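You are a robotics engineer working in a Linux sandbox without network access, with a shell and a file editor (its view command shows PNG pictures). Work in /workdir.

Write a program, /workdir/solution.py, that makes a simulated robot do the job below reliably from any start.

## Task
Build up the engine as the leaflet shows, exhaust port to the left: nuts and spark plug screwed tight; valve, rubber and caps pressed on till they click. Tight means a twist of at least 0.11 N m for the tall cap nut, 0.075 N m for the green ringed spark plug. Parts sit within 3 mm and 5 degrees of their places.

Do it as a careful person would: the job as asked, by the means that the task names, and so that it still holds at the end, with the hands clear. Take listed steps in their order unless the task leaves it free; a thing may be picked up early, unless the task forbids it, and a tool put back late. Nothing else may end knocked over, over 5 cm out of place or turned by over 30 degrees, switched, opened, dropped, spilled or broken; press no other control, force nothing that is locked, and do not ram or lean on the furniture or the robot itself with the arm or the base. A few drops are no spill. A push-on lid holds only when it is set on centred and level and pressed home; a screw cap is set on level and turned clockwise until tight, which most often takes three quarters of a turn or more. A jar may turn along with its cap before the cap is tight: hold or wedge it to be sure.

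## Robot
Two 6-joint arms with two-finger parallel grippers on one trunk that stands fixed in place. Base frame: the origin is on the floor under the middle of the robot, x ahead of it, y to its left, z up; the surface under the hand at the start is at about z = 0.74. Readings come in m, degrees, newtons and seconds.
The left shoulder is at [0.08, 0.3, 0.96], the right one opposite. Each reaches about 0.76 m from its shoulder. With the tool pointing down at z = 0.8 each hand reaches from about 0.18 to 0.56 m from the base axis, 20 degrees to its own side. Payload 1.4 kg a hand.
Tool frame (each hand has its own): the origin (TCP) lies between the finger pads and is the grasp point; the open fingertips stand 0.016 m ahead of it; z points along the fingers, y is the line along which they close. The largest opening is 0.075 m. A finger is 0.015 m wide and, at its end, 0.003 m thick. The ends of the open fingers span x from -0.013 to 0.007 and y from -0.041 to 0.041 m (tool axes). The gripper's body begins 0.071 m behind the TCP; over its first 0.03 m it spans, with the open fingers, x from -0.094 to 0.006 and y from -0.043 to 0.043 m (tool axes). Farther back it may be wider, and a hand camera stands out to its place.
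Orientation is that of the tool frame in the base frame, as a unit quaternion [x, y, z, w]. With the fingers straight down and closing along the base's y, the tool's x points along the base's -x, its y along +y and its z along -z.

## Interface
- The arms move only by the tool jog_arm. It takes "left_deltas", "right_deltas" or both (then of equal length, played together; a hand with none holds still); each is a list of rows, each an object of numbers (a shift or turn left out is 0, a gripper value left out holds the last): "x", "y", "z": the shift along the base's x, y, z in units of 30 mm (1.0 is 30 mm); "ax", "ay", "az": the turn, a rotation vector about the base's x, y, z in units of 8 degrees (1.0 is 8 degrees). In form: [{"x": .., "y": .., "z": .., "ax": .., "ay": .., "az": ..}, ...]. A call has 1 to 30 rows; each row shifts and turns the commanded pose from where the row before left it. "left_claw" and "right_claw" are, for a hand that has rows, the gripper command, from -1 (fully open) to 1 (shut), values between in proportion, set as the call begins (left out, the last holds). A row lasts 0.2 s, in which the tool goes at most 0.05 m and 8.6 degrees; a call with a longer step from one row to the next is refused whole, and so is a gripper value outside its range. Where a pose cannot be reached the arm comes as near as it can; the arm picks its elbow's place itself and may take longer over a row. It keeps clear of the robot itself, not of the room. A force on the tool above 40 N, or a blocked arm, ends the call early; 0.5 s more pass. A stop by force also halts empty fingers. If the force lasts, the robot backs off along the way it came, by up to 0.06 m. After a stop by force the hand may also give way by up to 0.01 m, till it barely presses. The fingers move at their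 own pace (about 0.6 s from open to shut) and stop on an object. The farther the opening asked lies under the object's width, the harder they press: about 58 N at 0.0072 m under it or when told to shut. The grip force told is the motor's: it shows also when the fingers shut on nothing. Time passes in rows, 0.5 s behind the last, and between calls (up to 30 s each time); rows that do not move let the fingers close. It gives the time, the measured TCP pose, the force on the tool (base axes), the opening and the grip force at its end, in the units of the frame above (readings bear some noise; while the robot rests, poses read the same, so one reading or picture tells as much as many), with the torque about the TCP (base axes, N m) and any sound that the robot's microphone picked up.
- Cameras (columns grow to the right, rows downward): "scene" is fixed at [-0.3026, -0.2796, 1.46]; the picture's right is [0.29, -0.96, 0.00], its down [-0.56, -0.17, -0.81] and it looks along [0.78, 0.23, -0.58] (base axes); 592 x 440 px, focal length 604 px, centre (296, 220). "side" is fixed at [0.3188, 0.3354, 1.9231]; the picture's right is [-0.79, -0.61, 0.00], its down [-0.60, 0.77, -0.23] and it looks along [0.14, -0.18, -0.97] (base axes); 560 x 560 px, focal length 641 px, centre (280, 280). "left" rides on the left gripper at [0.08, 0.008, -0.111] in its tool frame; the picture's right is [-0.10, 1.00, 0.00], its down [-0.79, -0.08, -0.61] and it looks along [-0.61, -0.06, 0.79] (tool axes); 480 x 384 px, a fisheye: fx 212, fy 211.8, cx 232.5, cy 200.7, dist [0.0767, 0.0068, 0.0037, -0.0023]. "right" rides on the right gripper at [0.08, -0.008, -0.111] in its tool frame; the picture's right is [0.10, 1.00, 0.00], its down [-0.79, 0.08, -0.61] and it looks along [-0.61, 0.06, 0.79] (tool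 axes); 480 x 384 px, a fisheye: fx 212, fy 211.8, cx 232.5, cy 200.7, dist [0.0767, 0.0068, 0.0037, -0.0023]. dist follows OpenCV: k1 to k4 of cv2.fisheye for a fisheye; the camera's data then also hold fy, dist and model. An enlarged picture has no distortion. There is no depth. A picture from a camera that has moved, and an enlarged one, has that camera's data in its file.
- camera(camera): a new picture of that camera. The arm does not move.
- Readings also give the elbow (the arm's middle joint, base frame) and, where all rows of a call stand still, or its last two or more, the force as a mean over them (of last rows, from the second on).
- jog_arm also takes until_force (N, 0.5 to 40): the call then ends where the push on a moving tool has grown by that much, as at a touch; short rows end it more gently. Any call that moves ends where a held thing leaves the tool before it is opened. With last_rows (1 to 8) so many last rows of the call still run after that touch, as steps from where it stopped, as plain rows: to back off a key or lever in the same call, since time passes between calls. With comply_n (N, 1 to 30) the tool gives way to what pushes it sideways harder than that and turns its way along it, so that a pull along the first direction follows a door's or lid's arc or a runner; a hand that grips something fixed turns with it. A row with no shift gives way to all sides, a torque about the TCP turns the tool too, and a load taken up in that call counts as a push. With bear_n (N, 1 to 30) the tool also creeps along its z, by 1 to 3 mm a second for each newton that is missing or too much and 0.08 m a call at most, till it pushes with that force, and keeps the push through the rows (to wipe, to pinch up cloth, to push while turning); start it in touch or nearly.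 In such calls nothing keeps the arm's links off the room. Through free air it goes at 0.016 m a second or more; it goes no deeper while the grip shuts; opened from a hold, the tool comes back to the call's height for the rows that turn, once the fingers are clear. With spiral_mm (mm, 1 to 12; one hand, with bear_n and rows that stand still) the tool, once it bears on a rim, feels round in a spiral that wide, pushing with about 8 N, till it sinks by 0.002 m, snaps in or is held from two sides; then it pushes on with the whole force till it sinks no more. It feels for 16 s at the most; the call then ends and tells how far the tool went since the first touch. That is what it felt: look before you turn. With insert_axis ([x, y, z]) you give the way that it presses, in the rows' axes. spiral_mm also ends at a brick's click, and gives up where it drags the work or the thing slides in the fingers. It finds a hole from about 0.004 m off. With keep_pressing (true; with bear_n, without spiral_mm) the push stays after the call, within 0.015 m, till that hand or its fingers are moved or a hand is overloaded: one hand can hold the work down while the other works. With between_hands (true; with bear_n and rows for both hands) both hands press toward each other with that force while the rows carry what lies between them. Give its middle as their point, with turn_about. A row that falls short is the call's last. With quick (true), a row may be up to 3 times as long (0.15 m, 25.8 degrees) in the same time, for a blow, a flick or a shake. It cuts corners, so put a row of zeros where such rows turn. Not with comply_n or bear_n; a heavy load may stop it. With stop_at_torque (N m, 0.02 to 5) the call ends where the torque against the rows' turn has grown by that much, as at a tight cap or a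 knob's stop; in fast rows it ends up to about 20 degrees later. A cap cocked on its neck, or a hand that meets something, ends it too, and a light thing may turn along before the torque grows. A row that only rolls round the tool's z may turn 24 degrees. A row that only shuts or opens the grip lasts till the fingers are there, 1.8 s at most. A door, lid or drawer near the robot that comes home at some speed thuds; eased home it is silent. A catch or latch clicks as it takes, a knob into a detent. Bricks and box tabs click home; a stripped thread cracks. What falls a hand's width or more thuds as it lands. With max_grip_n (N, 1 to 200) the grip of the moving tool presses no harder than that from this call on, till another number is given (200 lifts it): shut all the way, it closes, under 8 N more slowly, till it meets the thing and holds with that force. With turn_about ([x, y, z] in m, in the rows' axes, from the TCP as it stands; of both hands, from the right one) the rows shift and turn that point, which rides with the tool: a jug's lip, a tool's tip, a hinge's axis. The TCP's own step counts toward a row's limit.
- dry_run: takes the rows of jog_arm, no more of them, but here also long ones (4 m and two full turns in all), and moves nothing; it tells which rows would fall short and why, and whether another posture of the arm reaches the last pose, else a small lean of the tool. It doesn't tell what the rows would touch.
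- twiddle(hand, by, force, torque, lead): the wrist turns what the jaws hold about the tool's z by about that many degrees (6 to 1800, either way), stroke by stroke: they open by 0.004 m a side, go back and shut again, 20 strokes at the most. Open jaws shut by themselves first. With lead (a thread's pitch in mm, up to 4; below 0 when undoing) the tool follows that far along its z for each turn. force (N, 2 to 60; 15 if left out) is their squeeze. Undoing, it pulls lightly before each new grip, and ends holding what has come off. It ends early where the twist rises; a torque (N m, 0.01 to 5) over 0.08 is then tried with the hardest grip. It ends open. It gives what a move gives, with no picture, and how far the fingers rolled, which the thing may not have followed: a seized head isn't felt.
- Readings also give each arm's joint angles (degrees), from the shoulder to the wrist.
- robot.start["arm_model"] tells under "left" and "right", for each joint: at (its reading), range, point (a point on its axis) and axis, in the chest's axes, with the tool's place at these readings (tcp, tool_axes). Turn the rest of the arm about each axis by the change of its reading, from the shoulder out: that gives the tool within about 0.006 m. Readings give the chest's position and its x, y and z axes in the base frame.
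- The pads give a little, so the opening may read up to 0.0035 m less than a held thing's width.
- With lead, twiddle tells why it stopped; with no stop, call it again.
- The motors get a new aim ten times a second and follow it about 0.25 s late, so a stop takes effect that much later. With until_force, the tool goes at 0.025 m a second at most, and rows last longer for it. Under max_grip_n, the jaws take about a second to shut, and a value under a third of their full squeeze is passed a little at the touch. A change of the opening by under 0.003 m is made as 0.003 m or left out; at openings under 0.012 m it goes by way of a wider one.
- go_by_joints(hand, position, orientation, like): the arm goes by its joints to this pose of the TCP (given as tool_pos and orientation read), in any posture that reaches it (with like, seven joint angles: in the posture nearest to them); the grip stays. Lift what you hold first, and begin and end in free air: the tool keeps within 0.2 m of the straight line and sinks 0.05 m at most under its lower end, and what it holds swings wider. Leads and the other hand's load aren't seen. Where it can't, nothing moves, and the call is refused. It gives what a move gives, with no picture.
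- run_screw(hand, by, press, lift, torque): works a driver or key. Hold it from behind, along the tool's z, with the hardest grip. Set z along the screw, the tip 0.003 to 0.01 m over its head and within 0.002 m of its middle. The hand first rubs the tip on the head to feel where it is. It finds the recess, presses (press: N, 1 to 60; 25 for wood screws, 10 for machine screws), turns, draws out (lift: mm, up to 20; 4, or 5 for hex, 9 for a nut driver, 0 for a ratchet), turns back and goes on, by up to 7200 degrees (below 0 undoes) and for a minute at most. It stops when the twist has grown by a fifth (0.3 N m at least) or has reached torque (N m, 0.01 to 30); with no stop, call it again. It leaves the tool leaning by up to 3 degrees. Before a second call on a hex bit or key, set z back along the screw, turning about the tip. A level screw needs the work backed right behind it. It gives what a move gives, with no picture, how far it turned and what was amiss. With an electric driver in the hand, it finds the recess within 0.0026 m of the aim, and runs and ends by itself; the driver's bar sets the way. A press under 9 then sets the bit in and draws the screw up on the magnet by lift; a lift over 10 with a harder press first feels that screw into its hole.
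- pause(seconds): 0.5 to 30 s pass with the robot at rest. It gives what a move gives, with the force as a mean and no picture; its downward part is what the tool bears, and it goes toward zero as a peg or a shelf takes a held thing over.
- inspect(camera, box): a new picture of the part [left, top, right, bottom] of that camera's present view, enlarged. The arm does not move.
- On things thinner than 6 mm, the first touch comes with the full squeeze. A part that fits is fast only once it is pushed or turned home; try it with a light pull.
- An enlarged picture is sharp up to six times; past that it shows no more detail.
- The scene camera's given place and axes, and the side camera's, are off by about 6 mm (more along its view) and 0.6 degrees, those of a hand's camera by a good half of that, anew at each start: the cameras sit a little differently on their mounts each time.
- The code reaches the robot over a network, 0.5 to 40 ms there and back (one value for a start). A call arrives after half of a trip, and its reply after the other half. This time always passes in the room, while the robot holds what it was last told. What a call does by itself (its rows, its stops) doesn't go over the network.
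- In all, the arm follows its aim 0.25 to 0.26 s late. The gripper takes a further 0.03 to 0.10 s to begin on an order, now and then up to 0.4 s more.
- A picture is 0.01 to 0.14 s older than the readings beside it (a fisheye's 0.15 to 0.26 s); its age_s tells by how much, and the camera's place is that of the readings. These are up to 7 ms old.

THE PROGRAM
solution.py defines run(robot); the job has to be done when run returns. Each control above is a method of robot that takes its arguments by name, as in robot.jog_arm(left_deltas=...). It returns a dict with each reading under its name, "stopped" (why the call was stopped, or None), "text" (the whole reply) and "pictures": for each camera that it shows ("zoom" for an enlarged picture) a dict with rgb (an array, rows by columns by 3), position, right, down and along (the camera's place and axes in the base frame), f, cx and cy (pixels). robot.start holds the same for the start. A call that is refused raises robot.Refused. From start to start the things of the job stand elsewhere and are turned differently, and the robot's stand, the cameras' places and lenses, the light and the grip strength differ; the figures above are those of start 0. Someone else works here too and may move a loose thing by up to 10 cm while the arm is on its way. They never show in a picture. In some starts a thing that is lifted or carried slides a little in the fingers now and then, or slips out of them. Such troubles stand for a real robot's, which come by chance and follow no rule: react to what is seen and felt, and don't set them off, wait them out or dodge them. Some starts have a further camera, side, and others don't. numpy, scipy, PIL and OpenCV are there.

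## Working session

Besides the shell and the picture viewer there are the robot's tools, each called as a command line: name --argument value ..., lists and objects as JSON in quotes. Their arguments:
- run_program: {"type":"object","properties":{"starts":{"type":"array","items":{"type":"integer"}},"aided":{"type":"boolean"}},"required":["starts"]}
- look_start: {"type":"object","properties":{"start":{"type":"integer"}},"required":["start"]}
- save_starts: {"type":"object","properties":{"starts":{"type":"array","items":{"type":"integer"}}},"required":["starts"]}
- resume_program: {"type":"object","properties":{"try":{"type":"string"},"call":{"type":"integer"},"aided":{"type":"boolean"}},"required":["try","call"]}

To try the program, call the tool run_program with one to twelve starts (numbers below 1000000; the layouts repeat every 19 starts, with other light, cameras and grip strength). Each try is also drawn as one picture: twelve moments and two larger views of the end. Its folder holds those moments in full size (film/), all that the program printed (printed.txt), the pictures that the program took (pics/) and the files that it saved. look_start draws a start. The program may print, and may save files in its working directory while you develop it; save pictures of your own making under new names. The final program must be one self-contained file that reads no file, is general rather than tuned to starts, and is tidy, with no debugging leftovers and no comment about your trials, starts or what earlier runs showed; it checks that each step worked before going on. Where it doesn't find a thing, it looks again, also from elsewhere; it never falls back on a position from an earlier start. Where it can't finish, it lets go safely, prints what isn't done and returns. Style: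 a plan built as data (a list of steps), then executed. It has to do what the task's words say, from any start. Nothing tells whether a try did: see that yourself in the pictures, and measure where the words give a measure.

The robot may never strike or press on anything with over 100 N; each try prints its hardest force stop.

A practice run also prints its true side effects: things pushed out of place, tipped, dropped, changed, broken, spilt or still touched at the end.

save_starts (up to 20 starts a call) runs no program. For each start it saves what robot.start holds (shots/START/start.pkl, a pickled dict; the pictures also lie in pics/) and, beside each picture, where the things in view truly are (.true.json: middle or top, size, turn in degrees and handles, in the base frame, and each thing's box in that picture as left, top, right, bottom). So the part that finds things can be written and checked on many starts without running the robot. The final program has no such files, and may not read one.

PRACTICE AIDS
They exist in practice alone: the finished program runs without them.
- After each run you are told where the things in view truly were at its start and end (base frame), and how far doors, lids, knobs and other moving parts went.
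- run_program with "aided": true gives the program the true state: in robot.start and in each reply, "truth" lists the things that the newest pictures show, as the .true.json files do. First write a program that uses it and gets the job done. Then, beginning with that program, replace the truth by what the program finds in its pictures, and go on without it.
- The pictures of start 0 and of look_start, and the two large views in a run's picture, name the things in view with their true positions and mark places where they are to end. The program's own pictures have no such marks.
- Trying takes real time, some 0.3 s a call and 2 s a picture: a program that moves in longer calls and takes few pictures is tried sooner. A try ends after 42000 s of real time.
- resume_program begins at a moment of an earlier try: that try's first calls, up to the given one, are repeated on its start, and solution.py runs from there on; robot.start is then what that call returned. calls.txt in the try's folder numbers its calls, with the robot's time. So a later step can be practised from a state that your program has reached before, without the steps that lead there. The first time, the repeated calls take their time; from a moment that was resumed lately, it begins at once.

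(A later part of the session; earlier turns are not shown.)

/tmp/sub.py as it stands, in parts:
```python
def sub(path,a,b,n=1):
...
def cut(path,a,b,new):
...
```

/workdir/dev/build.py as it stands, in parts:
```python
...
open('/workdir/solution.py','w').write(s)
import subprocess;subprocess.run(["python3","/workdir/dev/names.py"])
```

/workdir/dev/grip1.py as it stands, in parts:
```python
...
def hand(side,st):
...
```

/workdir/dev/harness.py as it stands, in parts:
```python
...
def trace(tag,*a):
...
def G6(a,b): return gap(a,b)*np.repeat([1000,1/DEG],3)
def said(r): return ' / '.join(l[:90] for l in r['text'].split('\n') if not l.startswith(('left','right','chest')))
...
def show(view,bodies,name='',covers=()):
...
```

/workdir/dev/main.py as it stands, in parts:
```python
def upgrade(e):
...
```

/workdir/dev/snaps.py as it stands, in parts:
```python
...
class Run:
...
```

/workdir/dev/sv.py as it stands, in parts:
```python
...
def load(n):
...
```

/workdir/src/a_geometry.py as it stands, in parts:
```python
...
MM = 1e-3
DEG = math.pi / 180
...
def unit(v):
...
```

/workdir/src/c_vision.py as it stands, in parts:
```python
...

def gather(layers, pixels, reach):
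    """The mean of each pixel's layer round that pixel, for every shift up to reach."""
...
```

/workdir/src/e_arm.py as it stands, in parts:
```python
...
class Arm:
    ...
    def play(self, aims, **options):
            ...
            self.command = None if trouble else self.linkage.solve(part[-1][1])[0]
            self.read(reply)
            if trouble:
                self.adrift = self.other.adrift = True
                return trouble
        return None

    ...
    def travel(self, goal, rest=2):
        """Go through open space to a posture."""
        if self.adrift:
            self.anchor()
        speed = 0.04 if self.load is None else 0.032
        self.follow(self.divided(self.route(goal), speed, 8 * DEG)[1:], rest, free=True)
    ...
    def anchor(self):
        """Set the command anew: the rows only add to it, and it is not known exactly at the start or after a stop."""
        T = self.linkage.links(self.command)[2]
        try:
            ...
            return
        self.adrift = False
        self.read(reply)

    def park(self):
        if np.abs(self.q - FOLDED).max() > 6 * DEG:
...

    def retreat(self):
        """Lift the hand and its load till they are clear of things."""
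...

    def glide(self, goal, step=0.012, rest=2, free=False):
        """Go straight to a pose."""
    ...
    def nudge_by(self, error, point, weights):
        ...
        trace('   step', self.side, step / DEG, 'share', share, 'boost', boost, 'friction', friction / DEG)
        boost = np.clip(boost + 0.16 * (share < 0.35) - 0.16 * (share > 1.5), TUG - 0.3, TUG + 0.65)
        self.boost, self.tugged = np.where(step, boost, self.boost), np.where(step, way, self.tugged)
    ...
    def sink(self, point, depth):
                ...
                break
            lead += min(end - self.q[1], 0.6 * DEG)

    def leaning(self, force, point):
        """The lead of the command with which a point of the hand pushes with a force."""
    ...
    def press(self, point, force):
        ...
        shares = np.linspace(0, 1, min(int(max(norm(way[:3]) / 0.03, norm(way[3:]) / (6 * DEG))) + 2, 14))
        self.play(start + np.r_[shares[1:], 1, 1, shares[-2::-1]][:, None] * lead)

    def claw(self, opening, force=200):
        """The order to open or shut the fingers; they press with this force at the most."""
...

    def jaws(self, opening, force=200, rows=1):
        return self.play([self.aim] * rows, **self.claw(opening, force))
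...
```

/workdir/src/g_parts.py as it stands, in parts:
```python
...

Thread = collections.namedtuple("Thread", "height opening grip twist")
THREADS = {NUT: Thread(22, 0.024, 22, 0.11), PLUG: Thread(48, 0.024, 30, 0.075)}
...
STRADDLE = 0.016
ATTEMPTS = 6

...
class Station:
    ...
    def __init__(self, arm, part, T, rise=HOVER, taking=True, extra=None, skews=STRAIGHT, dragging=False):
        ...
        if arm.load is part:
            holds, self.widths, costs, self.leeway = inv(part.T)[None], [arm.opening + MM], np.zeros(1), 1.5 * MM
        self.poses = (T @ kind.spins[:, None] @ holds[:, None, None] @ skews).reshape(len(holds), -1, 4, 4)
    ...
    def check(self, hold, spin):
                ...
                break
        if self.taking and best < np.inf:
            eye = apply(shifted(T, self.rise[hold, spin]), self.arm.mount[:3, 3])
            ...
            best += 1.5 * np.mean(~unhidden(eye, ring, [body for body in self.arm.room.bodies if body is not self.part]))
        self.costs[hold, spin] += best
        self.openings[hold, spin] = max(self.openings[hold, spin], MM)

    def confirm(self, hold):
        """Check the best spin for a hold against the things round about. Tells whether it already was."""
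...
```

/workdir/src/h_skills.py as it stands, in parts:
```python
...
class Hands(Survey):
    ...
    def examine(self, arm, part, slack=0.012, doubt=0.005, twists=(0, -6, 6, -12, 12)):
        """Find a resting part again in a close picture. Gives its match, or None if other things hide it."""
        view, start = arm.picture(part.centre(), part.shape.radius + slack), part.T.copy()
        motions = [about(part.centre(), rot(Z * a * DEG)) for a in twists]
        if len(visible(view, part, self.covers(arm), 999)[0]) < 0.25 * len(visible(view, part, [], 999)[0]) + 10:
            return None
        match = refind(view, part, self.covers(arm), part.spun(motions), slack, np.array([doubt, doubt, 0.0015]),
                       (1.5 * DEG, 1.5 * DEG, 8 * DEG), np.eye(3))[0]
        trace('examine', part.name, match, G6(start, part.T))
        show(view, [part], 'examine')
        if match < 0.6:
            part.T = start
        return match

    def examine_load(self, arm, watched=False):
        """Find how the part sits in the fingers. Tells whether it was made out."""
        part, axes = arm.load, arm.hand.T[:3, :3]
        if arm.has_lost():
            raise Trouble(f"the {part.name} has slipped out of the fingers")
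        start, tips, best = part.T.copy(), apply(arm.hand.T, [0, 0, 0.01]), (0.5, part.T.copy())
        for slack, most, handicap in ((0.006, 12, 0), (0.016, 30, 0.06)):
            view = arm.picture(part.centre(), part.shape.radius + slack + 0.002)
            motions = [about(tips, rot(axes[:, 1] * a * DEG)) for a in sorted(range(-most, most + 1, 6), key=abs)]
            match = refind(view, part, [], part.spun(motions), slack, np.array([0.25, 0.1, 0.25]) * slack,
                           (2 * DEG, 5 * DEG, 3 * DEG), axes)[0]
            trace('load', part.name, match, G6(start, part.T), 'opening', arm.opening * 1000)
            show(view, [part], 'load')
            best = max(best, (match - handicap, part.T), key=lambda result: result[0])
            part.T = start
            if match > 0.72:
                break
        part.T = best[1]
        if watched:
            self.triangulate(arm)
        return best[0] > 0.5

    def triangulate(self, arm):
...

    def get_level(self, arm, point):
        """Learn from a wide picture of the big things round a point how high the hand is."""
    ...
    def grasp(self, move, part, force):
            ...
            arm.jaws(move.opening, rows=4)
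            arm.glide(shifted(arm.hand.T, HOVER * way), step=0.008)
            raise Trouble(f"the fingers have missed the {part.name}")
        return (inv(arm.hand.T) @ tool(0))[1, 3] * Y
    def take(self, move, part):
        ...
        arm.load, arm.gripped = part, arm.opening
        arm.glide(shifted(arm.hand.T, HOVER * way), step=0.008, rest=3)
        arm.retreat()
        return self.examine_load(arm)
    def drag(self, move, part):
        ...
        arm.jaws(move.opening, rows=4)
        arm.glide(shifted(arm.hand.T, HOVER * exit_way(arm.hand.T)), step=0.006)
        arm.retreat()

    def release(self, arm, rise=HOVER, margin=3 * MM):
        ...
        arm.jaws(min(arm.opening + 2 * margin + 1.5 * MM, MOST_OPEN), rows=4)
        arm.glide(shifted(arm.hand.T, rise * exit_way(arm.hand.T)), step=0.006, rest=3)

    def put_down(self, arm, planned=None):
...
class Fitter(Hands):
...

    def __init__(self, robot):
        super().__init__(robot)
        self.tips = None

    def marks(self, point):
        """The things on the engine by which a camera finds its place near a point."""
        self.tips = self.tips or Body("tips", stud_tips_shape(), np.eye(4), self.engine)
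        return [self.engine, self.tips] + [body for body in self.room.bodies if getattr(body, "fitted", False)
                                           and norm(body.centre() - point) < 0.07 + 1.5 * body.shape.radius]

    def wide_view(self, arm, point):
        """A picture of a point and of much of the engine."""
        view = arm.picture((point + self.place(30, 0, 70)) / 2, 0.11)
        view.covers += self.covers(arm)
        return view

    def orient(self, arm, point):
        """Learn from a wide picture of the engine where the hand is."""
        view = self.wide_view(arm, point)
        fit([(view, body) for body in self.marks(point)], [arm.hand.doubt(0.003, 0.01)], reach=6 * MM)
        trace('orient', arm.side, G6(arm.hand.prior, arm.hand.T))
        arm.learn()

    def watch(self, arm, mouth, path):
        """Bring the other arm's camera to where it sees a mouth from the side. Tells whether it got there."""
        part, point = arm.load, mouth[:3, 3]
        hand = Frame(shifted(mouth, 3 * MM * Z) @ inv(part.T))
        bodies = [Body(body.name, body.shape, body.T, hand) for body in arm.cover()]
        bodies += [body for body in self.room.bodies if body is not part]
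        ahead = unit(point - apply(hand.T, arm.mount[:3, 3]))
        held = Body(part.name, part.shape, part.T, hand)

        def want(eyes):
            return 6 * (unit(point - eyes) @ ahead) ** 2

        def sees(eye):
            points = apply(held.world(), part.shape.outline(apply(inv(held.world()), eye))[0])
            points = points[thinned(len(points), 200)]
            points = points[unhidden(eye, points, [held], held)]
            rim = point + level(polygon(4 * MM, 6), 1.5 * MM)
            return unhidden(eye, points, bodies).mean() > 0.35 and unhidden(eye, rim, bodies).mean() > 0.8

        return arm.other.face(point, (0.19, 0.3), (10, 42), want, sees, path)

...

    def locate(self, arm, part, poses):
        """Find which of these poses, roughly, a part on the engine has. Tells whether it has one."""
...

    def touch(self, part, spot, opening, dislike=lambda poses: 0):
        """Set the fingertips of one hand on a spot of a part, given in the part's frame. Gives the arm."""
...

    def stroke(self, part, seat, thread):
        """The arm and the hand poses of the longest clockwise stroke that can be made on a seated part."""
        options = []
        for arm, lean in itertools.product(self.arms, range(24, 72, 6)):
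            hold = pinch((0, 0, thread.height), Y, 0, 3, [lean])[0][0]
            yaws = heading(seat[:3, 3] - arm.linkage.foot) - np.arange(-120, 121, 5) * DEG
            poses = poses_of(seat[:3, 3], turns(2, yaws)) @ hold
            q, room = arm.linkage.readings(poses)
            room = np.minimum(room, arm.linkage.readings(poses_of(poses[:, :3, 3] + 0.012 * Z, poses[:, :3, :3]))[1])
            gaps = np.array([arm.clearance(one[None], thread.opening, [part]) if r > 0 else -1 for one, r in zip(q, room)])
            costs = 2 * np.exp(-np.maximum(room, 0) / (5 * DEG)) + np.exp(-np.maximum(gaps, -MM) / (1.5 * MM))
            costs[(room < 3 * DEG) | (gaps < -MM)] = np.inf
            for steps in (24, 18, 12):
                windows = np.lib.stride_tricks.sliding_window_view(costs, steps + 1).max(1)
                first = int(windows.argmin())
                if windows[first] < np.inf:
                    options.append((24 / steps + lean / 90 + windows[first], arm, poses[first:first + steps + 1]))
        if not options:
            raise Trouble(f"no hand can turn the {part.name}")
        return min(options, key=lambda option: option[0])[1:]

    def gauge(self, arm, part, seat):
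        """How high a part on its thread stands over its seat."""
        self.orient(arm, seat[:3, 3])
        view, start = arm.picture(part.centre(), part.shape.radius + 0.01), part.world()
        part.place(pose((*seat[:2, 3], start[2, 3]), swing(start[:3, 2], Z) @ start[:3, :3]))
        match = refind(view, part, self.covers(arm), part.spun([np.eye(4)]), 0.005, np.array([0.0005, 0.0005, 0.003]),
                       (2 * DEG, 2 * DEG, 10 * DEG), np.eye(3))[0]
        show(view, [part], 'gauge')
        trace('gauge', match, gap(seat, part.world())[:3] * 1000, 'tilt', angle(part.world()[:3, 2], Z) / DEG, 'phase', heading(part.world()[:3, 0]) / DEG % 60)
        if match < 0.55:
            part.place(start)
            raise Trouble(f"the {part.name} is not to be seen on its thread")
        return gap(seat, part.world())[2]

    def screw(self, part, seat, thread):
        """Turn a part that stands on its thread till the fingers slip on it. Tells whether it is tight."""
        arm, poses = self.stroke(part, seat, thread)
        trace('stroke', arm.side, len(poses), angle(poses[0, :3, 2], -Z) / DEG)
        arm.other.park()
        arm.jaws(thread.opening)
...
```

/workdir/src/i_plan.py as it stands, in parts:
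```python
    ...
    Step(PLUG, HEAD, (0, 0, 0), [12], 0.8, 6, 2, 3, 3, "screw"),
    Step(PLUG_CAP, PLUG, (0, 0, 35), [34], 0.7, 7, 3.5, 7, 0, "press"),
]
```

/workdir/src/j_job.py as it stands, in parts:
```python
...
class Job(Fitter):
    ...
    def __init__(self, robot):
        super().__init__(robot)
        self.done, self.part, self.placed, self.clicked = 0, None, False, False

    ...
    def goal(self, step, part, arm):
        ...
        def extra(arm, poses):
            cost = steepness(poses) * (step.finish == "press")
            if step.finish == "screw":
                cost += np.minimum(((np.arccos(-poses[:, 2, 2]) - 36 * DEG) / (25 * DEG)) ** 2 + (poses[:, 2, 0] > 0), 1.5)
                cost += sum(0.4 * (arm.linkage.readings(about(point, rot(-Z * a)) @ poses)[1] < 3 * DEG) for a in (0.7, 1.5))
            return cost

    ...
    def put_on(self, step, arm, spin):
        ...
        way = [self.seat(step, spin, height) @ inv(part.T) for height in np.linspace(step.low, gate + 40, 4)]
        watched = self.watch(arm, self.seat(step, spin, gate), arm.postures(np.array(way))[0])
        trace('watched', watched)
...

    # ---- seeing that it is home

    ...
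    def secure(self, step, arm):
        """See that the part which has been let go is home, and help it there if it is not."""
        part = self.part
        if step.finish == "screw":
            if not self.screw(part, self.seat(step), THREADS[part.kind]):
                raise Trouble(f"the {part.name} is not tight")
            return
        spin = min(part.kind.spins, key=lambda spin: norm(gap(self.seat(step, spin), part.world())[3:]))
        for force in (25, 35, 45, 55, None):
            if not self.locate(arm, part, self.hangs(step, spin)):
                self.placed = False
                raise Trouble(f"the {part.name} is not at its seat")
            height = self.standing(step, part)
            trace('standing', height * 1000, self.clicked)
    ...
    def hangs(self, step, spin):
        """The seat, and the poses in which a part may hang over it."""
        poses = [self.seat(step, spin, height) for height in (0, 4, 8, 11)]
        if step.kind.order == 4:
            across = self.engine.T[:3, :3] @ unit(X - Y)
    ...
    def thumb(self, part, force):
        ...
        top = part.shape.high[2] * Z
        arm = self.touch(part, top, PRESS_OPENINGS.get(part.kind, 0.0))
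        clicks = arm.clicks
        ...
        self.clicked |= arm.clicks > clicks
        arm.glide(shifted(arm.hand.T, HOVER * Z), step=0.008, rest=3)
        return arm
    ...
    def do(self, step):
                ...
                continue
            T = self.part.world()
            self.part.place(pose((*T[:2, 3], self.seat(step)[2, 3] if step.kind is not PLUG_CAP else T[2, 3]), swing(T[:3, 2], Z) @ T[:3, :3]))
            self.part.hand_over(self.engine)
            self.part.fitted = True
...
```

```bash
cd /workdir; cat > /tmp/e1.py <<'E'
import sys;sys.path.insert(0,'/workdir/dev')
from sub import *
f='src/e_arm.py'
sub(f,'''            self.read(reply)
            if trouble:
                self.adrift = self.other.adrift = True
                return trouble
''','''            self.adrift |= bool(options)
            self.read(reply)
            self.other.read(reply)
            if trouble:
                self.adrift = self.other.adrift = True
                return trouble
''')
sub(f,'''        if self.adrift:
            self.anchor()
        speed =''','''        self.anchor()
        speed =''')
sub(f,'''        """Set the command anew: the rows only add to it, and it is not known exactly at the start or after a stop."""
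''','''        """Set the command anew: the rows only add to it, and it strays at a stop or while the hand touches things."""
        if not self.adrift:
            return
''')
sub(f,'''        self.adrift = False
        self.read(reply)
''','''        self.adrift = False
        self.read(reply)
        self.other.read(reply)
''')
sub(f,'''        if self.adrift:
            self.anchor()
        start, lead =''','''        self.anchor()
        start, lead =''')
sub(f,'''        self.play(start + np.r_[shares[1:], 1, 1, shares[-2::-1]][:, None] * lead)
''','''        self.play(start + np.r_[shares[1:], 1, 1, shares[-2::-1]][:, None] * lead)
        self.adrift = True
''')
sub(f,'''            lead += min(end - self.q[1], 0.6 * DEG)
''','''            lead += min(end - self.q[1], 0.6 * DEG)
        self.adrift = True
''')
sub(f,"TUG - 0.3, TUG + 0.65)","TUG - 0.3, TUG + 1.2)")
sub(f,"boost + 0.16 * (share < 0.35) - 0.16 * (share > 1.5)","boost + 0.12 * (share < 0.35) + 0.08 * (share < 0.1) - 0.16 * (share > 1.5)")

f='src/h_skills.py'
cut(f,'''        """Find a resting part again in a close''','''    def get_level(''','''        """Find a resting part again in a close picture. Gives its match, or None if other things hide it."""
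        view, start = arm.picture(part.centre(), part.shape.radius + slack), part.T.copy()
        motions = [about(part.centre(), rot(Z * a * DEG)) for a in twists]
        whole, shown, sure = (len(visible(view, part, covers, 999)[0])
                              for covers in ([], self.covers(arm), self.covers(arm) + [self.room.trunk]))
        if shown < 0.25 * whole + 10:
            return None
        match = refind(view, part, self.covers(arm), part.spun(motions), slack, np.array([doubt, doubt, 0.0015]),
                       (1.5 * DEG, 1.5 * DEG, 8 * DEG), np.eye(3))[0]
        trace('examine', part.name, match, G6(start, part.T))
        show(view, [part], 'examine')
        if match < 0.6:
            part.T = start
        return match if match >= 0.6 or sure > 0.7 * shown else None

    def examine_load(self, arm):
        """Find how the part sits in the fingers. Tells whether it was made out."""
        part, axes = arm.load, arm.hand.T[:3, :3]
        arm.check_load()
        start, tips, best = part.T.copy(), apply(arm.hand.T, [0, 0, 0.01]), (0.5, part.T.copy())
        for slack, most, handicap in ((0.006, 12, 0), (0.016, 30, 0.06)):
            view = arm.picture(part.centre(), part.shape.radius + slack + 0.002)
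            motions = [about(tips, rot(axes[:, 1] * a * DEG)) for a in sorted(range(-most, most + 1, 6), key=abs)]
            match, edges = refind(view, part, self.covers(arm), part.spun(motions), slack, np.array([0.25, 0.1, 0.25]) * slack,
                                  (2 * DEG, 5 * DEG, 3 * DEG), axes)
            trace('load', part.name, match, edges, G6(start, part.T), 'opening', arm.opening * 1000)
            show(view, [part], 'load')
            best = max(best, (match * min(edges / 30, 1) - handicap, part.T), key=lambda result: result[0])
            part.T = start
            if match > 0.72:
                break
        part.T = best[1]
        return best[0] > 0.5

''')
cut(f,'''    def __init__(self, robot):
        super().__init__(robot)
        self.tips''','''    def watch(''','''    def __init__(self, robot):
        super().__init__(robot)
        self.tips, self.watched = None, False

    def marks(self, point):
        """The things on the engine by which a camera finds its place near a point."""
        self.tips = self.tips or Body("tips", stud_tips_shape(), np.eye(4), self.engine)
        return [self.engine, self.tips] + [body for body in self.room.bodies if getattr(body, "fitted", False)
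                                           and norm(body.centre() - point) < 0.07 + 1.5 * body.shape.radius]

    def wide_view(self, arm, point):
        """A picture of a point and of much of the engine."""
        view = arm.picture((point + self.place(30, 0, 70)) / 2, 0.11)
        view.covers += self.covers(arm)
        return view

    def lock_on(self, view, marks):
        """Fit a hand's pose to the marks in its picture, from further first guesses if need be. Gives the match."""
        arm, pairs, results = view.arm, [(view, body) for body in marks], []
        told = arm.hand.T

        def first_guesses():
            yield told
            yield arm.modelled()
            for body in sorted(marks, key=lambda body: -len(visible(view, body, [], 999)[0]))[:2]:
                arm.hand.T = arm.modelled()
                shrink = max(2, round(0.0007 / view.pixel_size(body.centre())))
                for _, _, glance in guesses(view, body, [], [np.eye(4)], 20, shrink):
                    yield inv(glance) @ arm.modelled()

        for arm.hand.T in first_guesses():
            arm.hand.doubt(0.003, 0.01)
            fit(pairs, [arm.hand], reach=6 * MM)
            match = overall(fit(pairs, [arm.hand], reach=1.5 * MM))
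            results.append((match - 0.03 * bool(results) - 4 * norm(gap(told, arm.hand.T)[:3]), match, arm.hand.T))
            if match > 0.78:
                break
        _, match, arm.hand.T = max(results, key=lambda result: result[0])
        trace('lock', arm.side, np.array([r[1] for r in results]), G6(told, arm.hand.T))
        if match < 0.5:
            arm.hand.T = told
        return match

    def orient(self, arm, point):
        """Learn from a wide picture of the engine where the hand is. Gives the match."""
        match = self.lock_on(self.wide_view(arm, point), self.marks(point))
        arm.learn()
        return match

''')
cut(f,'''        return arm.other.face(point, (0.19''','''    def locate(''','''        if not arm.other.face(point, (0.19, 0.3), (10, 42), want, sees, path):
            return False
        arm.other.play([arm.other.q])
        return True

    def close_ups(self, arm, point, radius):
        """Pictures of a point from the hand that holds the load, and from the one that watches."""
        views = [one.picture(point, radius) for one in [arm, arm.other][:1 + self.watched]]
        for view in views:
            view.covers += self.covers(view.arm)
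        return views

    def triangulate(self, arm):
        """Find with both cameras how the load sits, from many first guesses of its tilt and its distance."""
        part, start, axes, results = arm.load, arm.load.world(), arm.hand.T[:3, :3], []
        own, other = self.close_ups(arm, part.centre(), part.shape.radius + 0.012)
        sight = unit(part.centre() - own.eye())
        tilts = range(-32, 33, 8) if part.shape.radius < 0.025 else (0,)
        motions = [shifted(about(part.centre(), rot(axes[:, 1] * tilt * DEG)), far * MM * sight)
                   for tilt in tilts for far in np.arange(-9, 10, 1.5)]
        for motion in [np.eye(4)] + [motion for _, motion, _ in guesses(other, part, [], motions, 2, 2, keep=5)]:
            part.place(motion @ start)
            part.doubt((0.002, 0.0006, 0.002), (2 * DEG, 5 * DEG, 3 * DEG), axes)
            fit([(own, part), (other, part)], [part], reach=1.5 * MM)
            matches = fit([(own, part), (other, part)], [part], reach=MM)
            results.append((np.mean([m if edges > 20 else 0.5 for m, edges in matches]) - 0.015 * bool(results), part.world()))
        match, T = max(results, key=lambda result: result[0])
        part.place(T if match > 0.6 else start)
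        trace('triangulate', np.array([m for m, _ in results]), G6(start, part.world()))
        for view in (own, other): show(view, [part], 'triangulate')

    def make_out(self, arm, point):
        """Find the hands' poses and that of the load from scratch."""
        self.orient(arm, point)
        self.watched = self.watched and self.orient(arm.other, point) > 0.55
        self.examine_load(arm)
        if self.watched:
            self.triangulate(arm)

    def line_up(self, arm, point):
        """Find how the load stands to the engine, from a wide picture and close ones. Gives the load's match."""
        part, marks = arm.load, self.marks(point)
        arm.check_load()
        wide = self.wide_view(arm, point)
        views = self.close_ups(arm, (point + part.centre()) / 2, max(0.04, part.shape.radius + 0.005))
        self.lock_on(wide, marks)
        loose = 1.0 if len(visible(views[0], part, [], 99)[0]) > 30 else 0.15
        free = [arm.hand.doubt(0.002, 0.007), arm.other.hand.doubt(0.0005, 0.001),
                part.doubt(loose * np.array([2, 0.6, 2]) * MM, loose * np.array([1, 3, 2]) * DEG, arm.hand.T[:3, :3])]
        free += [body.doubt((0.3 * MM, 0.3 * MM, 1e-5), (1e-4, 1e-4, 0.3 * DEG)) for body in marks[2:]]
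        scene = [(view, body) for view in views + [wide] for body in marks]
        fit(scene, free, reach=1.5 * MM)
        fit([(view, part) for view in views], [part], reach=3 * MM)
        results = fit([(view, part) for view in views] + scene, free, reach=MM)
        trace('line up', np.array(results[:len(views)]).T.ravel(), 'marks', np.array([overall(results[len(views) + k * len(marks):][:len(marks)]) for k in range(len(views) + 1)]), G6(arm.hand.prior, arm.hand.T)[:3], G6(arm.other.hand.prior, arm.other.hand.T)[:3], 'part', G6(part.prior, part.T))
        for view in views: show(view, [part] + marks, 'line up', view.covers)
        arm.learn()
        arm.other.hand.T = arm.other.hand.prior
        for body in marks[2:]:
            body.T = blend(body.prior, body.T, 0.3 * (overall(results[len(views):]) > 0.75))
        return min([match for match, edges in results[:len(views)] if edges > 20], default=0.0)

    def follow_load(self, arm, point):
        """Keep track of how the load stands to the engine. Tells whether it was made out."""
        if self.line_up(arm, point) > 0.6:
            return True
        self.make_out(arm, point)
        return self.line_up(arm, point) > 0.45

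    def align(self, arm, mouth, play, rounds=12):
        """Bring the load in line with a pose some millimetres under it. Gives its height over that pose."""
        part, blind = arm.load, 0
        lever = float(np.clip(part.shape.radius, 0.018, 0.04))
        for count in range(rounds + 1):
            blind += not self.follow_load(arm, mouth()[:3, 3])
            if blind > 2:
                raise Trouble(f"the {part.name} cannot be made out over its seat")
            way, error = arm.sinking(part.world()[:3, 3]), gap(part.world(), part.over(mouth()))
            height = -error[2]
            shoulder = arm.linkage.jacobian(arm.q, part.world()[:3, 3])[:, 1]
            error -= shoulder * error[2] / shoulder[2]
            trace('off', error[:2] * 1000, 'height', height * 1000, error[3:] / DEG)
            if not 2.5 * MM < height < 10 * MM:
                error[:3] += way * (height - 6 * MM) / -way[2]
            error[3:5] *= max(0, 1 - 1.7 * DEG / max(norm(error[3:5]), 1e-9))
            weights = np.diag([1, 1, 1, lever, lever, lever if part.kind.order else 0])
            weights[:3, :3] -= 0.7 * np.outer(way, way)
            if count == rounds or norm(weights @ error) < play * (1 + count / 16):
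                return height
            if norm(weights @ error) > 5 * MM:
                self.bring_to(arm, mouth(), 7 * MM)
            else:
                arm.nudge_by(error, part.world()[:3, 3], weights)

    def bring_to(self, arm, T, height, **options):
        arm.glide(shifted(arm.load.over(T), height * Z) @ inv(arm.load.T), step=0.005, **options)

    def depth_in(self, arm, mouth):
        """How deep the load is in an opening; below zero if it is not in line with it, or not to be made out."""
        if not self.follow_load(arm, mouth()[:3, 3]):
            return -1.0
        error = gap(arm.load.over(mouth()), arm.load.world())
        way = arm.sinking(arm.load.world()[:3, 3])
        trace('lowered', error * np.repeat([1000, 1 / DEG], 3))
        astray = min(norm(error[:2]), norm(error[:2] - way[:2] * error[2] / way[2]))
        return max(-error[2], 0) if astray < (4 if arm.load.kind.weight else 2.5) * MM else -astray

    def insert(self, arm, mouth, step, guided):
        """Bring the load over a pose at which it enters an opening, and lower it into that.

        A guided load is on the studs already, and cannot be far off."""
        part = arm.load
        for count in range(4):
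            arm.anchor()
            if count or not guided:
                self.make_out(arm, mouth()[:3, 3])
            self.bring_to(arm, mouth(), 7.5 * MM, free=not guided)
            height = self.align(arm, mouth, step.play * MM * (1 + 0.5 * guided), 3 if guided else 12)
            arm.sink(part.world()[:3, 3], height + step.depth * MM)
            depth = self.depth_in(arm, mouth)
            if 0 <= depth < step.enough * MM:
                arm.shake(part.world()[:3, 3], 1.3 * MM, 0, step.push)
                depth = self.depth_in(arm, mouth)
            if depth >= step.enough * MM:
                return
            self.bring_to(arm, mouth(), 12 * MM)
        raise Trouble(f"the {part.name} does not go on")

''')
sub('src/c_vision.py','''def gather(layers''','''def overall(results):
    """The match of all the pairs of a fit together."""
    return sum(match * edges for match, edges in results) / (sum(edges for _, edges in results) + 1)


def gather(layers''')
sub('src/e_arm.py','''    def jaws(self''','''    def check_load(self):
        if self.has_lost():
            raise Trouble(f"the {self.load.name} has slipped out of the fingers")

    def jaws(self''')
E
python3 /tmp/e1.py; cat dev/sub.py; sed -n 80,120p dev/harness.py; cat dev/main.py; cat runs/066_*/log.txt | grep -c "watched True"; cat runs/066_*/log.txt | grep -B3 "watched False" | grep -o "load [a-z]* [a-z]*" | sort | uniq -c
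```

```text
def sub(path,a,b,n=1):
    path='/workdir/'+path;s=open(path).read();assert s.count(a)>=1,(path,a);open(path,'w').write(s.replace(a,b) if n==0 else s.replace(a,b,n))
def cut(path,a,b,new):
    path='/workdir/'+path;s=open(path).read();i=s.index(a);j=s.index(b,i+1) if b else len(s);open(path,'w').write(s[:i]+new+s[j:])
            if isinstance(o,Shape):
                if id(o) not in SHAPES:
                    SHAPES[id(o)]=(len(SHAPES),o)
                    with open('shapes.pkl','ab') as f: pickle.dump(o.__dict__,f)
                return ('shape',SHAPES[id(o)][0])
    import io,zlib
    b=io.BytesIO();P(b).dump((e,args))
    with open('snaps.pkl','ab') as f: pickle.dump((tag,ROBOT.n,getattr(e,'done',0),zlib.compress(b.getvalue(),3)),f)
def _wrap(cls,name):
    f=getattr(cls,name)
    def g(self,*a,**k):
        if 'ROBOT' in globals() and not globals().get('OFFLINE'): snap(name,self,(a,k))
        return f(self,*a,**k)
    setattr(cls,name,g)
for _n in ('line_up','orient','examine','examine_load','locate','gauge','get_level','look_at','moves','search','stroke','put_down'): _wrap(Job,_n)
def from_snap(run,n):
    """state of the last snapshot taken at call n of a run"""
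    import io,zlib
    def every(path):
        with open(f'/workdir/runs/{run}/{path}','rb') as f:
            while 1:
                try: yield pickle.load(f)
                except EOFError: return
    shapes=[]
    for d in every('shapes.pkl'): o=Shape.__new__(Shape);o.__dict__.update(d);shapes.append(o)
    x=[x for x in every('snaps.pkl') if x[1]==n][0];names=_named();names['ROBOT']=ROBOT
    class U(pickle.Unpickler):
        def persistent_load(u,k): return (np.zeros(k[1],np.uint8) if k[0]=='blank' else shapes[k[1]]) if isinstance(k,tuple) else names[k]
    e,(a,k)=U(io.BytesIO(zlib.decompress(x[3]))).load();ROBOT.n=n
    if 'upgrade' in globals(): upgrade(e)
    for arm in e.arms: arm.read(ROBOT.start)
    return e,a
def upgrade(e):
    for a in e.arms:
        if not hasattr(a,'tugged'): a.tugged=np.zeros(6);a.boost=TUG
def script(robot,e):
    global STATE
    QUIET.update(['cand','found','mount'])
    if e is None:
        e=STATE=Job(robot);e.prepare()
        print('found',[(b.name,(apply(inv(e.engine.T),b.centre())*1000).round().tolist(),round(angle(b.T[:3,2],Z)/DEG),round(float(b.merit),2)) for b in e.room.bodies[1:]])
    failed=[]
    while e.done<min(len(PLAN),LAST):
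        e.work(PLAN[:LAST])
        if e.done<min(len(PLAN),LAST):
            kind=PLAN[e.done].kind;failed.append((e.done,kind.name));print('FAILED',failed)
            if kind in (BARREL,HEAD,PLUG) or len(failed)>3: break
            e.done+=1+(kind is VALVE)
    e.recover()
    for a in e.arms: a.park()
    print('END',e.done,failed)
LAST=99
ATTEMPTS=3
162
      2 load base gasket
      2 load dowel 
      2 load plug cap
      2 load washer 
```

```bash
cd /workdir; cat > /tmp/e2.py <<'E'
import sys;sys.path.insert(0,'/workdir/dev')
from sub import *
f='src/h_skills.py'
sub(f,'''        for arm.hand.T in first_guesses():
            arm.hand.doubt(0.003, 0.01)
''','''        for guess in first_guesses():
            arm.hand.T = guess
            arm.hand.doubt(0.003, 0.01)
''')
sub(f,'''        arm.glide(shifted(arm.hand.T, rise * exit_way(arm.hand.T)), step=0.006, rest=3)
''','''        arm.lift(rise * exit_way(arm.hand.T), step=0.006, rest=3)
''')
sub(f,'''        arm.glide(shifted(arm.hand.T, HOVER * way), step=0.008, rest=3)
        arm.retreat()''','''        arm.lift(HOVER * way, rest=3)
        arm.retreat()''')
sub(f,'''            arm.glide(shifted(arm.hand.T, HOVER * way), step=0.008)
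''','''            arm.lift(HOVER * way)
''')
sub(f,'''        arm.glide(shifted(arm.hand.T, HOVER * exit_way(arm.hand.T)), step=0.006)
''','''        arm.lift(HOVER * exit_way(arm.hand.T), step=0.006)
''')
cut(f,'''    def locate(''','''    def touch(''','''    def look_from(self, arm, part, eyes):
        """Take an arm's camera to where it sees a part on the engine, away from these earlier places."""
        covers = [body for body in self.room.bodies if body is not part]
        points = apply(part.world(), part.shape.edges[thinned(len(part.shape.edges), 60), :3])

        def want(places):
            return sum(5 * np.exp(-np.sum((places - eye) ** 2, 1) / 0.12 ** 2) for eye in eyes)

        arm.other.park()
        return arm.face(part.centre(), (0.17 + part.shape.radius, 0.3 + part.shape.radius), (25, 75), want,
                        lambda eye: unhidden(eye, points, covers).mean() > 0.3)

    def locate(self, arm, part, poses):
        """Find which of these poses, roughly, a part on the engine has. Tells whether it has one."""
        point, eyes = apply(poses[0], part.shape.middle), []
        for count in range(4):
            part.place(poses[0])
            if count and not self.look_from(arm, part, eyes):
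                arm = arm.other
                continue
            eyes.append(apply(arm.hand.T, arm.mount[:3, 3]))
            if self.orient(arm, point) < 0.55:
                continue
            view, results = arm.picture(point, part.shape.radius + 0.015), []
            for T in poses:
                part.place(T)
                fit([(view, part)], [part.doubt(2 * MM, 4 * DEG)], self.covers(arm), reach=3 * MM)
                match, edges = fit([(view, part)], [part], self.covers(arm), MM)[0]
                results.append((match * min(edges / 25, 1), part.world()))
            match, T = max(results, key=lambda result: result[0])
            part.place(T if match > 0.62 else poses[0])
            trace('locate', part.name, np.array([m for m, _ in results]), G6(poses[0], T))
            show(view, [part], 'locate', self.covers(arm))
            if match > 0.62:
                return True
        return False

''')
cut(f,'''    def stroke(''',None,'''    def stroke(self, part, seat, thread):
        """The arm and the hand poses of the longest clockwise stroke that can be made on a seated part."""
        options = []
        for arm, lean in itertools.product(self.arms, range(24, 72, 6)):
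            hold = pinch((0, 0, thread.height), Y, 0, thread.reach, [lean])[0][0]
            yaws = heading(seat[:3, 3] - arm.linkage.foot) - np.arange(-16, 17) * STRIDE
            poses = poses_of(seat[:3, 3], turns(2, yaws)) @ hold
            q, room = arm.linkage.readings(poses)
            room = np.minimum(room, arm.linkage.readings(poses_of(poses[:, :3, 3] + 0.012 * Z, poses[:, :3, :3]))[1])
            gaps = np.array([arm.clearance(one[None], thread.opening, [part]) if r > 0 else -1 for one, r in zip(q, room)])
            costs = 2 * np.exp(-np.maximum(room, 0) / (5 * DEG)) + np.exp(-np.maximum(gaps, -MM) / (1.5 * MM))
            costs[(room < 3 * DEG) | (gaps < -MM)] = np.inf
            for steps in (16, 12, 8):
                windows = np.lib.stride_tricks.sliding_window_view(costs, steps + 1).max(1)
                first = int(windows.argmin())
                if windows[first] < np.inf:
                    options.append((16 / steps + lean / 90 + windows[first], arm, poses[first:first + steps + 1]))
        if not options:
            raise Trouble(f"no hand can turn the {part.name}")
        return min(options, key=lambda option: option[0])[1:]

    def gauge(self, arm, part, seat, height):
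        """How high a part on its thread stands over its seat; the expected height if it is not to be made out."""
        self.orient(arm, seat[:3, 3])
        start = shifted(part.over(seat), height * Z)
        part.place(start)
        view = arm.picture(part.centre(), part.shape.radius + 0.01)
        match = refind(view, part, self.covers(arm), part.spun([np.eye(4)]), 0.004, np.array([0.0005, 0.0005, 0.003]),
                       (2 * DEG, 2 * DEG, 10 * DEG), np.eye(3))[0]
        show(view, [part], 'gauge')
        trace('gauge', match, gap(seat, part.world())[:3] * 1000, 'tilt', angle(part.world()[:3, 2], Z) / DEG, 'phase', heading(part.world()[:3, 0]) / DEG % 60)
        if match < 0.6:
            part.place(start)
        return gap(seat, part.world())[2]

    def turn_once(self, arm, poses, thread, force=None):
        """Make a stroke that pushes down with a force, or an idle one, and go back. Gives the twist at two points."""
        path, twists = arm.postures(poses)[0], []
        grip = {} if force is None else dict(wait=6, **arm.claw(0, thread.grip))
        arm.anchor()
        arm.settle(poses[0], 2.5 * MM, 2)
        for piece, options in ((path[1:-4], grip), (path[-4:], {})):
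            arm.follow(piece, rest=1, push=arm.leaning(-(force or 2) * Z, poses[0, :3, 3]), **options)
            twists.append(arm.reply[arm.side + "_ft_torque"][2])
            trace('  twist', twists[-1], arm.opening * 1000, G6(arm.linkage.true(piece[-1])[2], arm.linkage.true(arm.q)[2]))
            if arm.opening < 0.008:
                raise Trouble("the fingers have missed it in a stroke")
        arm.follow(path[-2::-1], wait=3, **arm.claw(thread.opening))
        return np.array(twists)

    def screw(self, part, seat, thread):
        """Turn a part that stands on its thread till it sinks no more and the fingers slip. Tells whether it is tight."""
        arm, poses = self.stroke(part, seat, thread)
        trace('stroke', arm.side, len(poses), angle(poses[0, :3, 2], -Z) / DEG)
        strokes, sinks = round(64 / (len(poses) - 1)), (len(poses) - 1) * STRIDE / (2 * math.pi) * thread.pitch
        height, rise = gap(seat, part.world())[2], (part.shape.high[2] - thread.height * MM + 0.02) * Z

        def stroke():
            return poses_of(poses[:, :3, 3] + height * Z, poses[:, :3, :3])

        arm.other.park()
        arm.jaws(thread.opening)
        arm.travel(arm.postures(shifted(stroke()[0], rise))[0], rest=3)
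        height = before = self.gauge(arm, part, seat, height)
        arm.glide(stroke()[0], step=0.006)
        easy, slips, stalls = [self.turn_once(arm, stroke(), thread)], 0, 0
        for count in range(1, 10 * strokes):
            twists = self.turn_once(arm, stroke(), thread, min(2 + 2 * stalls, 6))
            slips = slips + 1 if np.max(twists - np.median(easy, 0)) > thread.twist else 0
            if not slips:
                easy.append(twists)
                height = max(height - sinks, min(height, 0))
            if count % strokes == 0 or slips == 3:
                height = self.gauge(arm, part, seat, height)
            if count % strokes == 0:
                stalls, before = (stalls + 1 if before - height < 0.35 * strokes * sinks else 0), height
            firm = slips + 1.5 * stalls
            if firm >= 2.5 and height < 1.3 * MM or firm >= 7:
                break
        arm.lift(rise)
        return firm >= 2.5 and height < 2.5 * MM
''')
f='src/e_arm.py'
cut(f,'''    def retreat(''','''    def glide(''','''    def lift(self, shift, step=0.008, rest=2):
        """Go straight by a shift, or as much of it as the arm reaches. Tells whether it moved."""
        for share in (1, 0.7, 0.4):
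            goal = shifted(self.hand.T, share * shift)
            if self.postures(goal)[1] > -DEG:
                self.glide(goal, step, rest)
                return True
        return False

    def retreat(self):
        """Lift the hand and its load till they are clear of things."""
        for _ in range(7):
            way = exit_way(self.hand.T) if self.load is None else Z
            if self.free(self.q[None]) > 0.006 or not self.lift(0.025 * way, rest=1):
                return

''')
f='src/g_parts.py'
cut(f,'Thread = ','PRESS_OP','''# How a part is screwed: the fingers take it so high and reach so far past its axis (mm), open so wide and grip so
# hard; it sinks by its pitch at each turn, and it is tight when they feel this much more twist than before.
Thread = collections.namedtuple("Thread", "height reach opening grip pitch twist")
THREADS = {NUT: Thread(22, 3.5, 0.024, 22, 1.05 * MM, 0.11), PLUG: Thread(48, 4, 0.024, 30, 1.05 * MM, 0.09)}
STRIDE = 7.5 * DEG
''')
sub(f,"ATTEMPTS = 6","ATTEMPTS = 8")
sub(f,"np.zeros(1), 1.5 * MM","np.zeros(1), 1.0 * MM")
cut(f,'''        if self.taking and best < np.inf:''','''        self.costs[hold, spin] += best''','''        if best < np.inf:
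            best += (1.5 if self.taking else 3) * self.hidden(T, self.rise[hold, spin])
''')
sub(f,'''    def confirm(self''','''    def hidden(self, T, rise):
        """The share of the part that other things hide from the hand's camera, shortly before the hand is at a pose."""
        room, eye = self.arm.room, apply(T, self.arm.mount[:3, 3])
        ring = apply(self.T, self.kind.shape.middle) + level(polygon(0.5 * self.kind.shape.radius, 5), 0)
        covers = [body for body in room.bodies if body is not self.part] + [room.trunk]
        gate = max(norm(rise) - 0.022, 0) * unit(rise)
        sights = [(eye + rise, ring), (eye + 0.4 * rise, ring)] if self.taking else [(eye + gate, ring + gate)]
        return np.mean([~unhidden(*sight, covers) for sight in sights])

    def confirm(self''')
f='src/i_plan.py'
sub(f,"(0, 0, 35), [34]","(0, 0, 40), [29]")
f='src/j_job.py'
cut(f,'''        watched = self.watch(''','''    # ---- seeing that it is home''','''        self.watched = self.watch(arm, self.seat(step, spin, gate), arm.postures(np.array(way))[0])
        trace('watched', self.watched)
        self.clicks = arm.clicks
        for gate in step.gates:
            self.insert(arm, lambda: self.seat(step, spin, gate), step, gate != step.gates[0])
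        finish = {"drop": self.drop, "aim": self.aim, "bed": self.bed, "press": self.press, "screw": self.start}
        try:
            finish[step.finish](step, arm, spin)
        except Trouble as trouble:
            print(f"{part.name}: {trouble}")
        self.clicked = arm.clicks > self.clicks
        if step.finish == "press" and not self.clicked:
            if self.depth_in(arm, lambda: self.seat(step, spin, gate)) < step.enough * MM:
                raise Trouble(f"the {part.name} has not gone in")
        self.placed = True
        self.release(arm, max(self.headroom(step), HOVER))
        return arm

    def drop(self, step, arm, spin):
        if gap(self.seat(step), arm.load.world())[2] > (step.low + 3) * MM:
            self.bring_to(arm, self.seat(step, spin), step.low * MM)

    def aim(self, step, arm, spin):
        self.bring_to(arm, self.seat(step, spin), (step.low + 2) * MM)
        self.align(arm, lambda: self.seat(step, spin, step.low - 4), 0.55 * MM, 6)

    def bed(self, step, arm, spin):
        part = arm.load
        self.bring_to(arm, self.seat(step, spin), -2 * MM)
        for force in (3, 5, 7, 9):
            self.follow_load(arm, part.world()[:3, 3])
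            trace('bed', G6(self.seat(step, spin), part.world()))
            if self.standing(step, part) < 1.5 * MM:
                break
            arm.shake(part.centre(), 2 * MM, 4 * DEG, force + part.kind.weight / 2)

    def press(self, step, arm, spin):
        part = arm.load
        if gap(self.seat(step), part.world())[2] > 6 * MM:
            self.bring_to(arm, self.seat(step, spin), 2 * MM)
        arm.jaws(0, rows=3)
        for force in (12, 20, 28, 36):
            if arm.clicks > self.clicks:
                break
            arm.press(part.world()[:3, 3], force)
            trace('press', force, arm.clicks, G6(self.seat(step, spin), part.world()), said(arm.reply))

    def start(self, step, arm, spin):
        """Set the load on its thread, and give it a first turn if there is room for that."""
        part, point = arm.load, self.seat(step)[:3, 3]
        arm.sink(part.world()[:3, 3], 3 * MM)
        arm.other.park()
        poses = np.array([about(point, rot(-Z * k * STRIDE)) @ arm.hand.T for k in range(1, 9)])
        path, room = arm.postures(poses)
        room = np.minimum(room, arm.postures(poses_of(poses[:, :3, 3] + HOVER * exit_way(poses), poses[:, :3, :3]))[1])
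        able = [left > 3 * DEG and arm.clearance(q[None], arm.opening + 0.008, [part]) > 2 * MM for q, left in zip(path, room)]
        count = (able + [False]).index(False)
        trace('start', count * 7.5, G6(self.seat(step, spin), part.world()))
        if count:
            arm.follow(path[:count], rest=1, push=arm.leaning(-2 * Z, point))

''')
sub(f,"self.done, self.part, self.placed, self.clicked = 0, None, False, False","self.done, self.part, self.placed, self.clicks, self.clicked = 0, None, False, 0, False")
cut(f,'''        part = self.part
        if step.finish == "screw":''','''            height = self.standing(''','''        part = self.part
        spin = min(part.kind.spins, key=lambda spin: norm(gap(self.seat(step, spin), part.world())[3:]))
        for force in (25, 35, 45, 55, None):
            if not self.locate(arm, part, self.hangs(step, spin)):
                self.placed = False
                raise Trouble(f"the {part.name} is not at its seat")
            if step.finish == "screw":
                if self.screw(part, self.seat(step), THREADS[part.kind]):
                    return
                raise Trouble(f"the {part.name} is not tight")
''')
sub(f,'''        poses = [self.seat(step, spin, height) for height in (0, 4, 8, 11)]
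''','''        if step.finish == "screw":
            return [self.seat(step, spin @ turn(Z, a * DEG), height) for height in (6, 3, 0, 9) for a in (0, 20, 40)]
        poses = [self.seat(step, spin, height) for height in (0, 4, 8, 11)]
''')
sub(f,"arm.glide(shifted(arm.hand.T, HOVER * Z), step=0.008, rest=3)","arm.lift(HOVER * Z, rest=3)",0)
cut(f,'''            T = self.part.world()
''','''            self.part.hand_over(self.engine)''','''            T, seat = self.part.over(self.part.world()), self.seat(step)
            middle = (seat if step.finish == "screw" else T)[:2, 3]
            self.part.place(pose((*middle, seat[2, 3]), swing(T[:3, 2], Z) @ T[:3, :3]))
''')
sub(f,"T, seat = self.part.over(self.part.world()), self.seat(step)","T, seat = self.part.world(), self.seat(step)")
sub('dev/harness.py',"'stroke','put_down')","'stroke','put_down','triangulate')")
sub('dev/harness.py',"def upgrade(e):\n","def upgrade(e):\n    if not hasattr(e,'watched'): e.watched=True\n") if 0 else None
sub('dev/main.py',"def upgrade(e):\n","def upgrade(e):\n    if not hasattr(e,'watched'): e.watched=True\n") if 'def upgrade' in open('/workdir/dev/main.py').read() else sub('dev/harness.py',"def upgrade(e):\n","def upgrade(e):\n    if not hasattr(e,'watched'): e.watched=True\n")
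E
python3 /tmp/e2.py; cd dev; python3 build.py harness.py main.py; cat > /tmp/t.py <<'E'
exec(open('snaps.py').read())
import time
def trace(tag,*a):
    global LAST
    LAST=a
for s in (16,1,7,13,10):
  R=Run(f'066_start{s}'); ms=[];t=time.time()
  xs=R.of('orient')[::2]
  for x in xs:
    e,a,k=R.load(x); m=e.orient(*a); ms.append(m)
    if len(LAST[1])>1: print(s,x[1],PLAN[x[2]].kind.name,*LAST)
  print(s,np.percentile(ms,[5,25,50,75]),(time.time()-t)/len(xs))
E
python3 /tmp/t.py | cut -c1-130
```

```text
undefined SNAP in restore
unused __getattr__
unused pack
16 760 dowel right [0.66 0.62 0.91] [ 3.87 -3.29 -1.    0.72  0.74 -0.33]
16 2102 nut right [0.72 0.71 0.73 0.67] [-0.61 -0.56 -0.18 -0.06  0.07  0.45]
16 [0.82 0.85 0.88 0.91] 0.19586115224020823
1 [0.8  0.85 0.89 0.93] 0.10391046851873398
7 1249 nut right [0.78 0.77 0.72 0.73] [-0.69  0.61  0.33 -0.13 -0.18  0.29]
7 1277 nut right [0.78 0.77 0.76 0.77] [ 0.42  0.57  0.24  0.02 -0.17 -0.06]
7 1327 nut right [0.66 0.72 0.73 0.72] [-0.29 -2.62 -1.08  0.21  0.2  -0.13]
7 1359 nut right [0.75 0.74 0.67 0.74] [-0.51  0.11 -0.43 -0.01  0.22 -0.05]
7 1387 nut right [0.72 0.73 0.68 0.76] [-0.61 -0.16 -0.2  -0.21  0.17  0.12]
7 1413 nut right [0.69 0.71 0.64 0.71] [-0.42 -0.29  0.63  0.49 -0.39 -0.43]
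7 [0.77 0.85 0.87 0.91] 0.2617842882451877
13 1067 washer left [0.73 0.73 0.73 0.58] [ 2.17  0.42 -0.08  0.31  0.62 -0.55]
13 1452 washer right [0.74 0.74 0.51 0.75] [-0.91  0.91 -1.16  0.07 -0.26  0.11]
13 1673 washer left [0.78 0.77 0.75 0.77] [ 0.36  0.2   0.89 -0.02  0.15  0.09]
13 1799 washer left [0.78 0.78 0.79] [ 2.16 -4.48 -0.8   0.32  0.66 -0.05]
13 2715 plug right [0.75 0.74 0.74 0.74] [ 0.33 -1.67  0.98  0.74  0.1   0.41]
13 2747 plug right [0.73 0.72 0.72 0.72] [-0.05  0.16 -0.51 -0.25 -0.15  0.39]
13 [0.75 0.84 0.86 0.9 ] 0.24476745436268468
10 1254 washer left [0.74 0.73 0.66 0.71] [-1.89 -0.64 -2.18 -0.36 -0.39  0.31]
10 1554 nut left [0.77 0.77 0.77 0.77] [ 1.22 -0.2  -0.19 -0.07  0.25 -0.31]
10 2299 nut right [0.76 0.76 0.75 0.75] [-1.48 -0.01 -2.78  0.26 -0.11  0.09]
10 2331 nut right [0.77 0.77 0.75 0.77] [ 0.46 -0.04 -0.23 -0.07 -0.   -0.07]
10 2359 nut right [0.72 0.72 0.72 0.73] [-0.06  0.05  0.58 -0.1  -0.04 -0.04]
10 2397 nut right [0.66 0.66 0.66 0.66] [-1.2  -1.09 -1.76  0.45 -0.04  0.36]
10 2508 nut right [0.55 0.55 0.66 0.69] [-0.24  0.79  1.01  0.05  0.89 -1.02]
10 2593 plug right [0.7  0.7  0.71 0.67] [-3.59  2.56 -1.97 -0.67  0.24 -0.49]
10 2641 plug left [0.57 0.6  0.48 0.48] [ 0.44  0.25  0.19 -0.67 -1.01 -0.44]
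10 2669 plug left [0.58 0.58 0.49 0.66] [ 2.03 -0.29  2.52  0.59  1.15 -1.12]
10 2689 plug left [0.6  0.6  0.49 0.47] [-0.11  0.89 -0.12 -0.8  -1.17 -0.7 ]
10 2745 plug cap left [0.71 0.71 0.71 0.71] [ 0.04  1.34 -0.04  0.03 -0.25 -0.09]
10 2752 plug cap left [0.71 0.66 0.72 0.5 ] [ 0.22  1.73  0.34 -0.05 -0.3  -0.09]
10 2764 plug cap left [0.73 0.66 0.73 0.53] [ 2.23  0.4  -0.69  0.01  0.24  0.59]
10 2774 plug cap left [0.71 0.71 0.72 0.51] [-1.71 -1.1   2.01 -0.08 -0.54 -0.5 ]
10 2780 plug cap left [0.72 0.71 0.71 0.68] [-1.48 -1.28 -0.82 -0.23 -0.18 -0.61]
10 2793 plug cap left [0.74 0.67 0.74 0.45] [ 2.18  0.73 -2.15 -0.08 -0.13 -0.33]
10 2804 plug cap left [0.69 0.64 0.69 0.52] [-0.14 -0.32  1.77  0.15 -0.28  0.02]
10 2812 plug cap left [0.72 0.64 0.53 0.46] [-0.31  0.15  0.24 -0.07 -0.19 -0.34]
10 2822 plug cap left [0.72 0.71 0.72 0.51] [-2.11 -0.77  2.06  0.07 -0.65 -0.84]
10 2828 plug cap left [0.7  0.61 0.7  0.48] [-0.91  1.08 -0.12  0.23  0.01  0.26]
10 2842 plug cap left [0.73 0.72 0.52 0.52] [-0.9  -1.25 -0.95 -0.21 -0.16 -0.41]
10 2853 plug cap left [0.69 0.66 0.71 0.52] [ 0.09  4.27  2.57 -0.75 -0.26  0.03]
10 2860 plug cap left [0.71 0.62 0.71 0.52] [-0.39  0.81 -0.41 -0.06 -0.08 -0.09]
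10 2871 plug cap left [0.7  0.64 0.54 0.53] [-1.4   0.45  1.81 -0.04 -0.32 -0.18]
10 2878 plug cap left [0.73 0.71 0.71 0.49] [-0.36 -0.22 -1.65 -0.12  0.01 -0.28]
10 2889 plug cap left [0.73 0.73 0.73 0.53] [ 0.88  0.68  0.31 -0.03 -0.29  0.18]
10 2896 plug cap left [0.72 0.71 0.73 0.53] [-1.81 -0.58  2.4  -0.12 -0.51 -0.51]
10 2902 plug cap left [0.72 0.64 0.72 0.47] [-0.5   0.68 -2.01 -0.01 -0.29 -0.51]
10 [0.67 0.72 0.79 0.9 ] 0.48654230191157416
```

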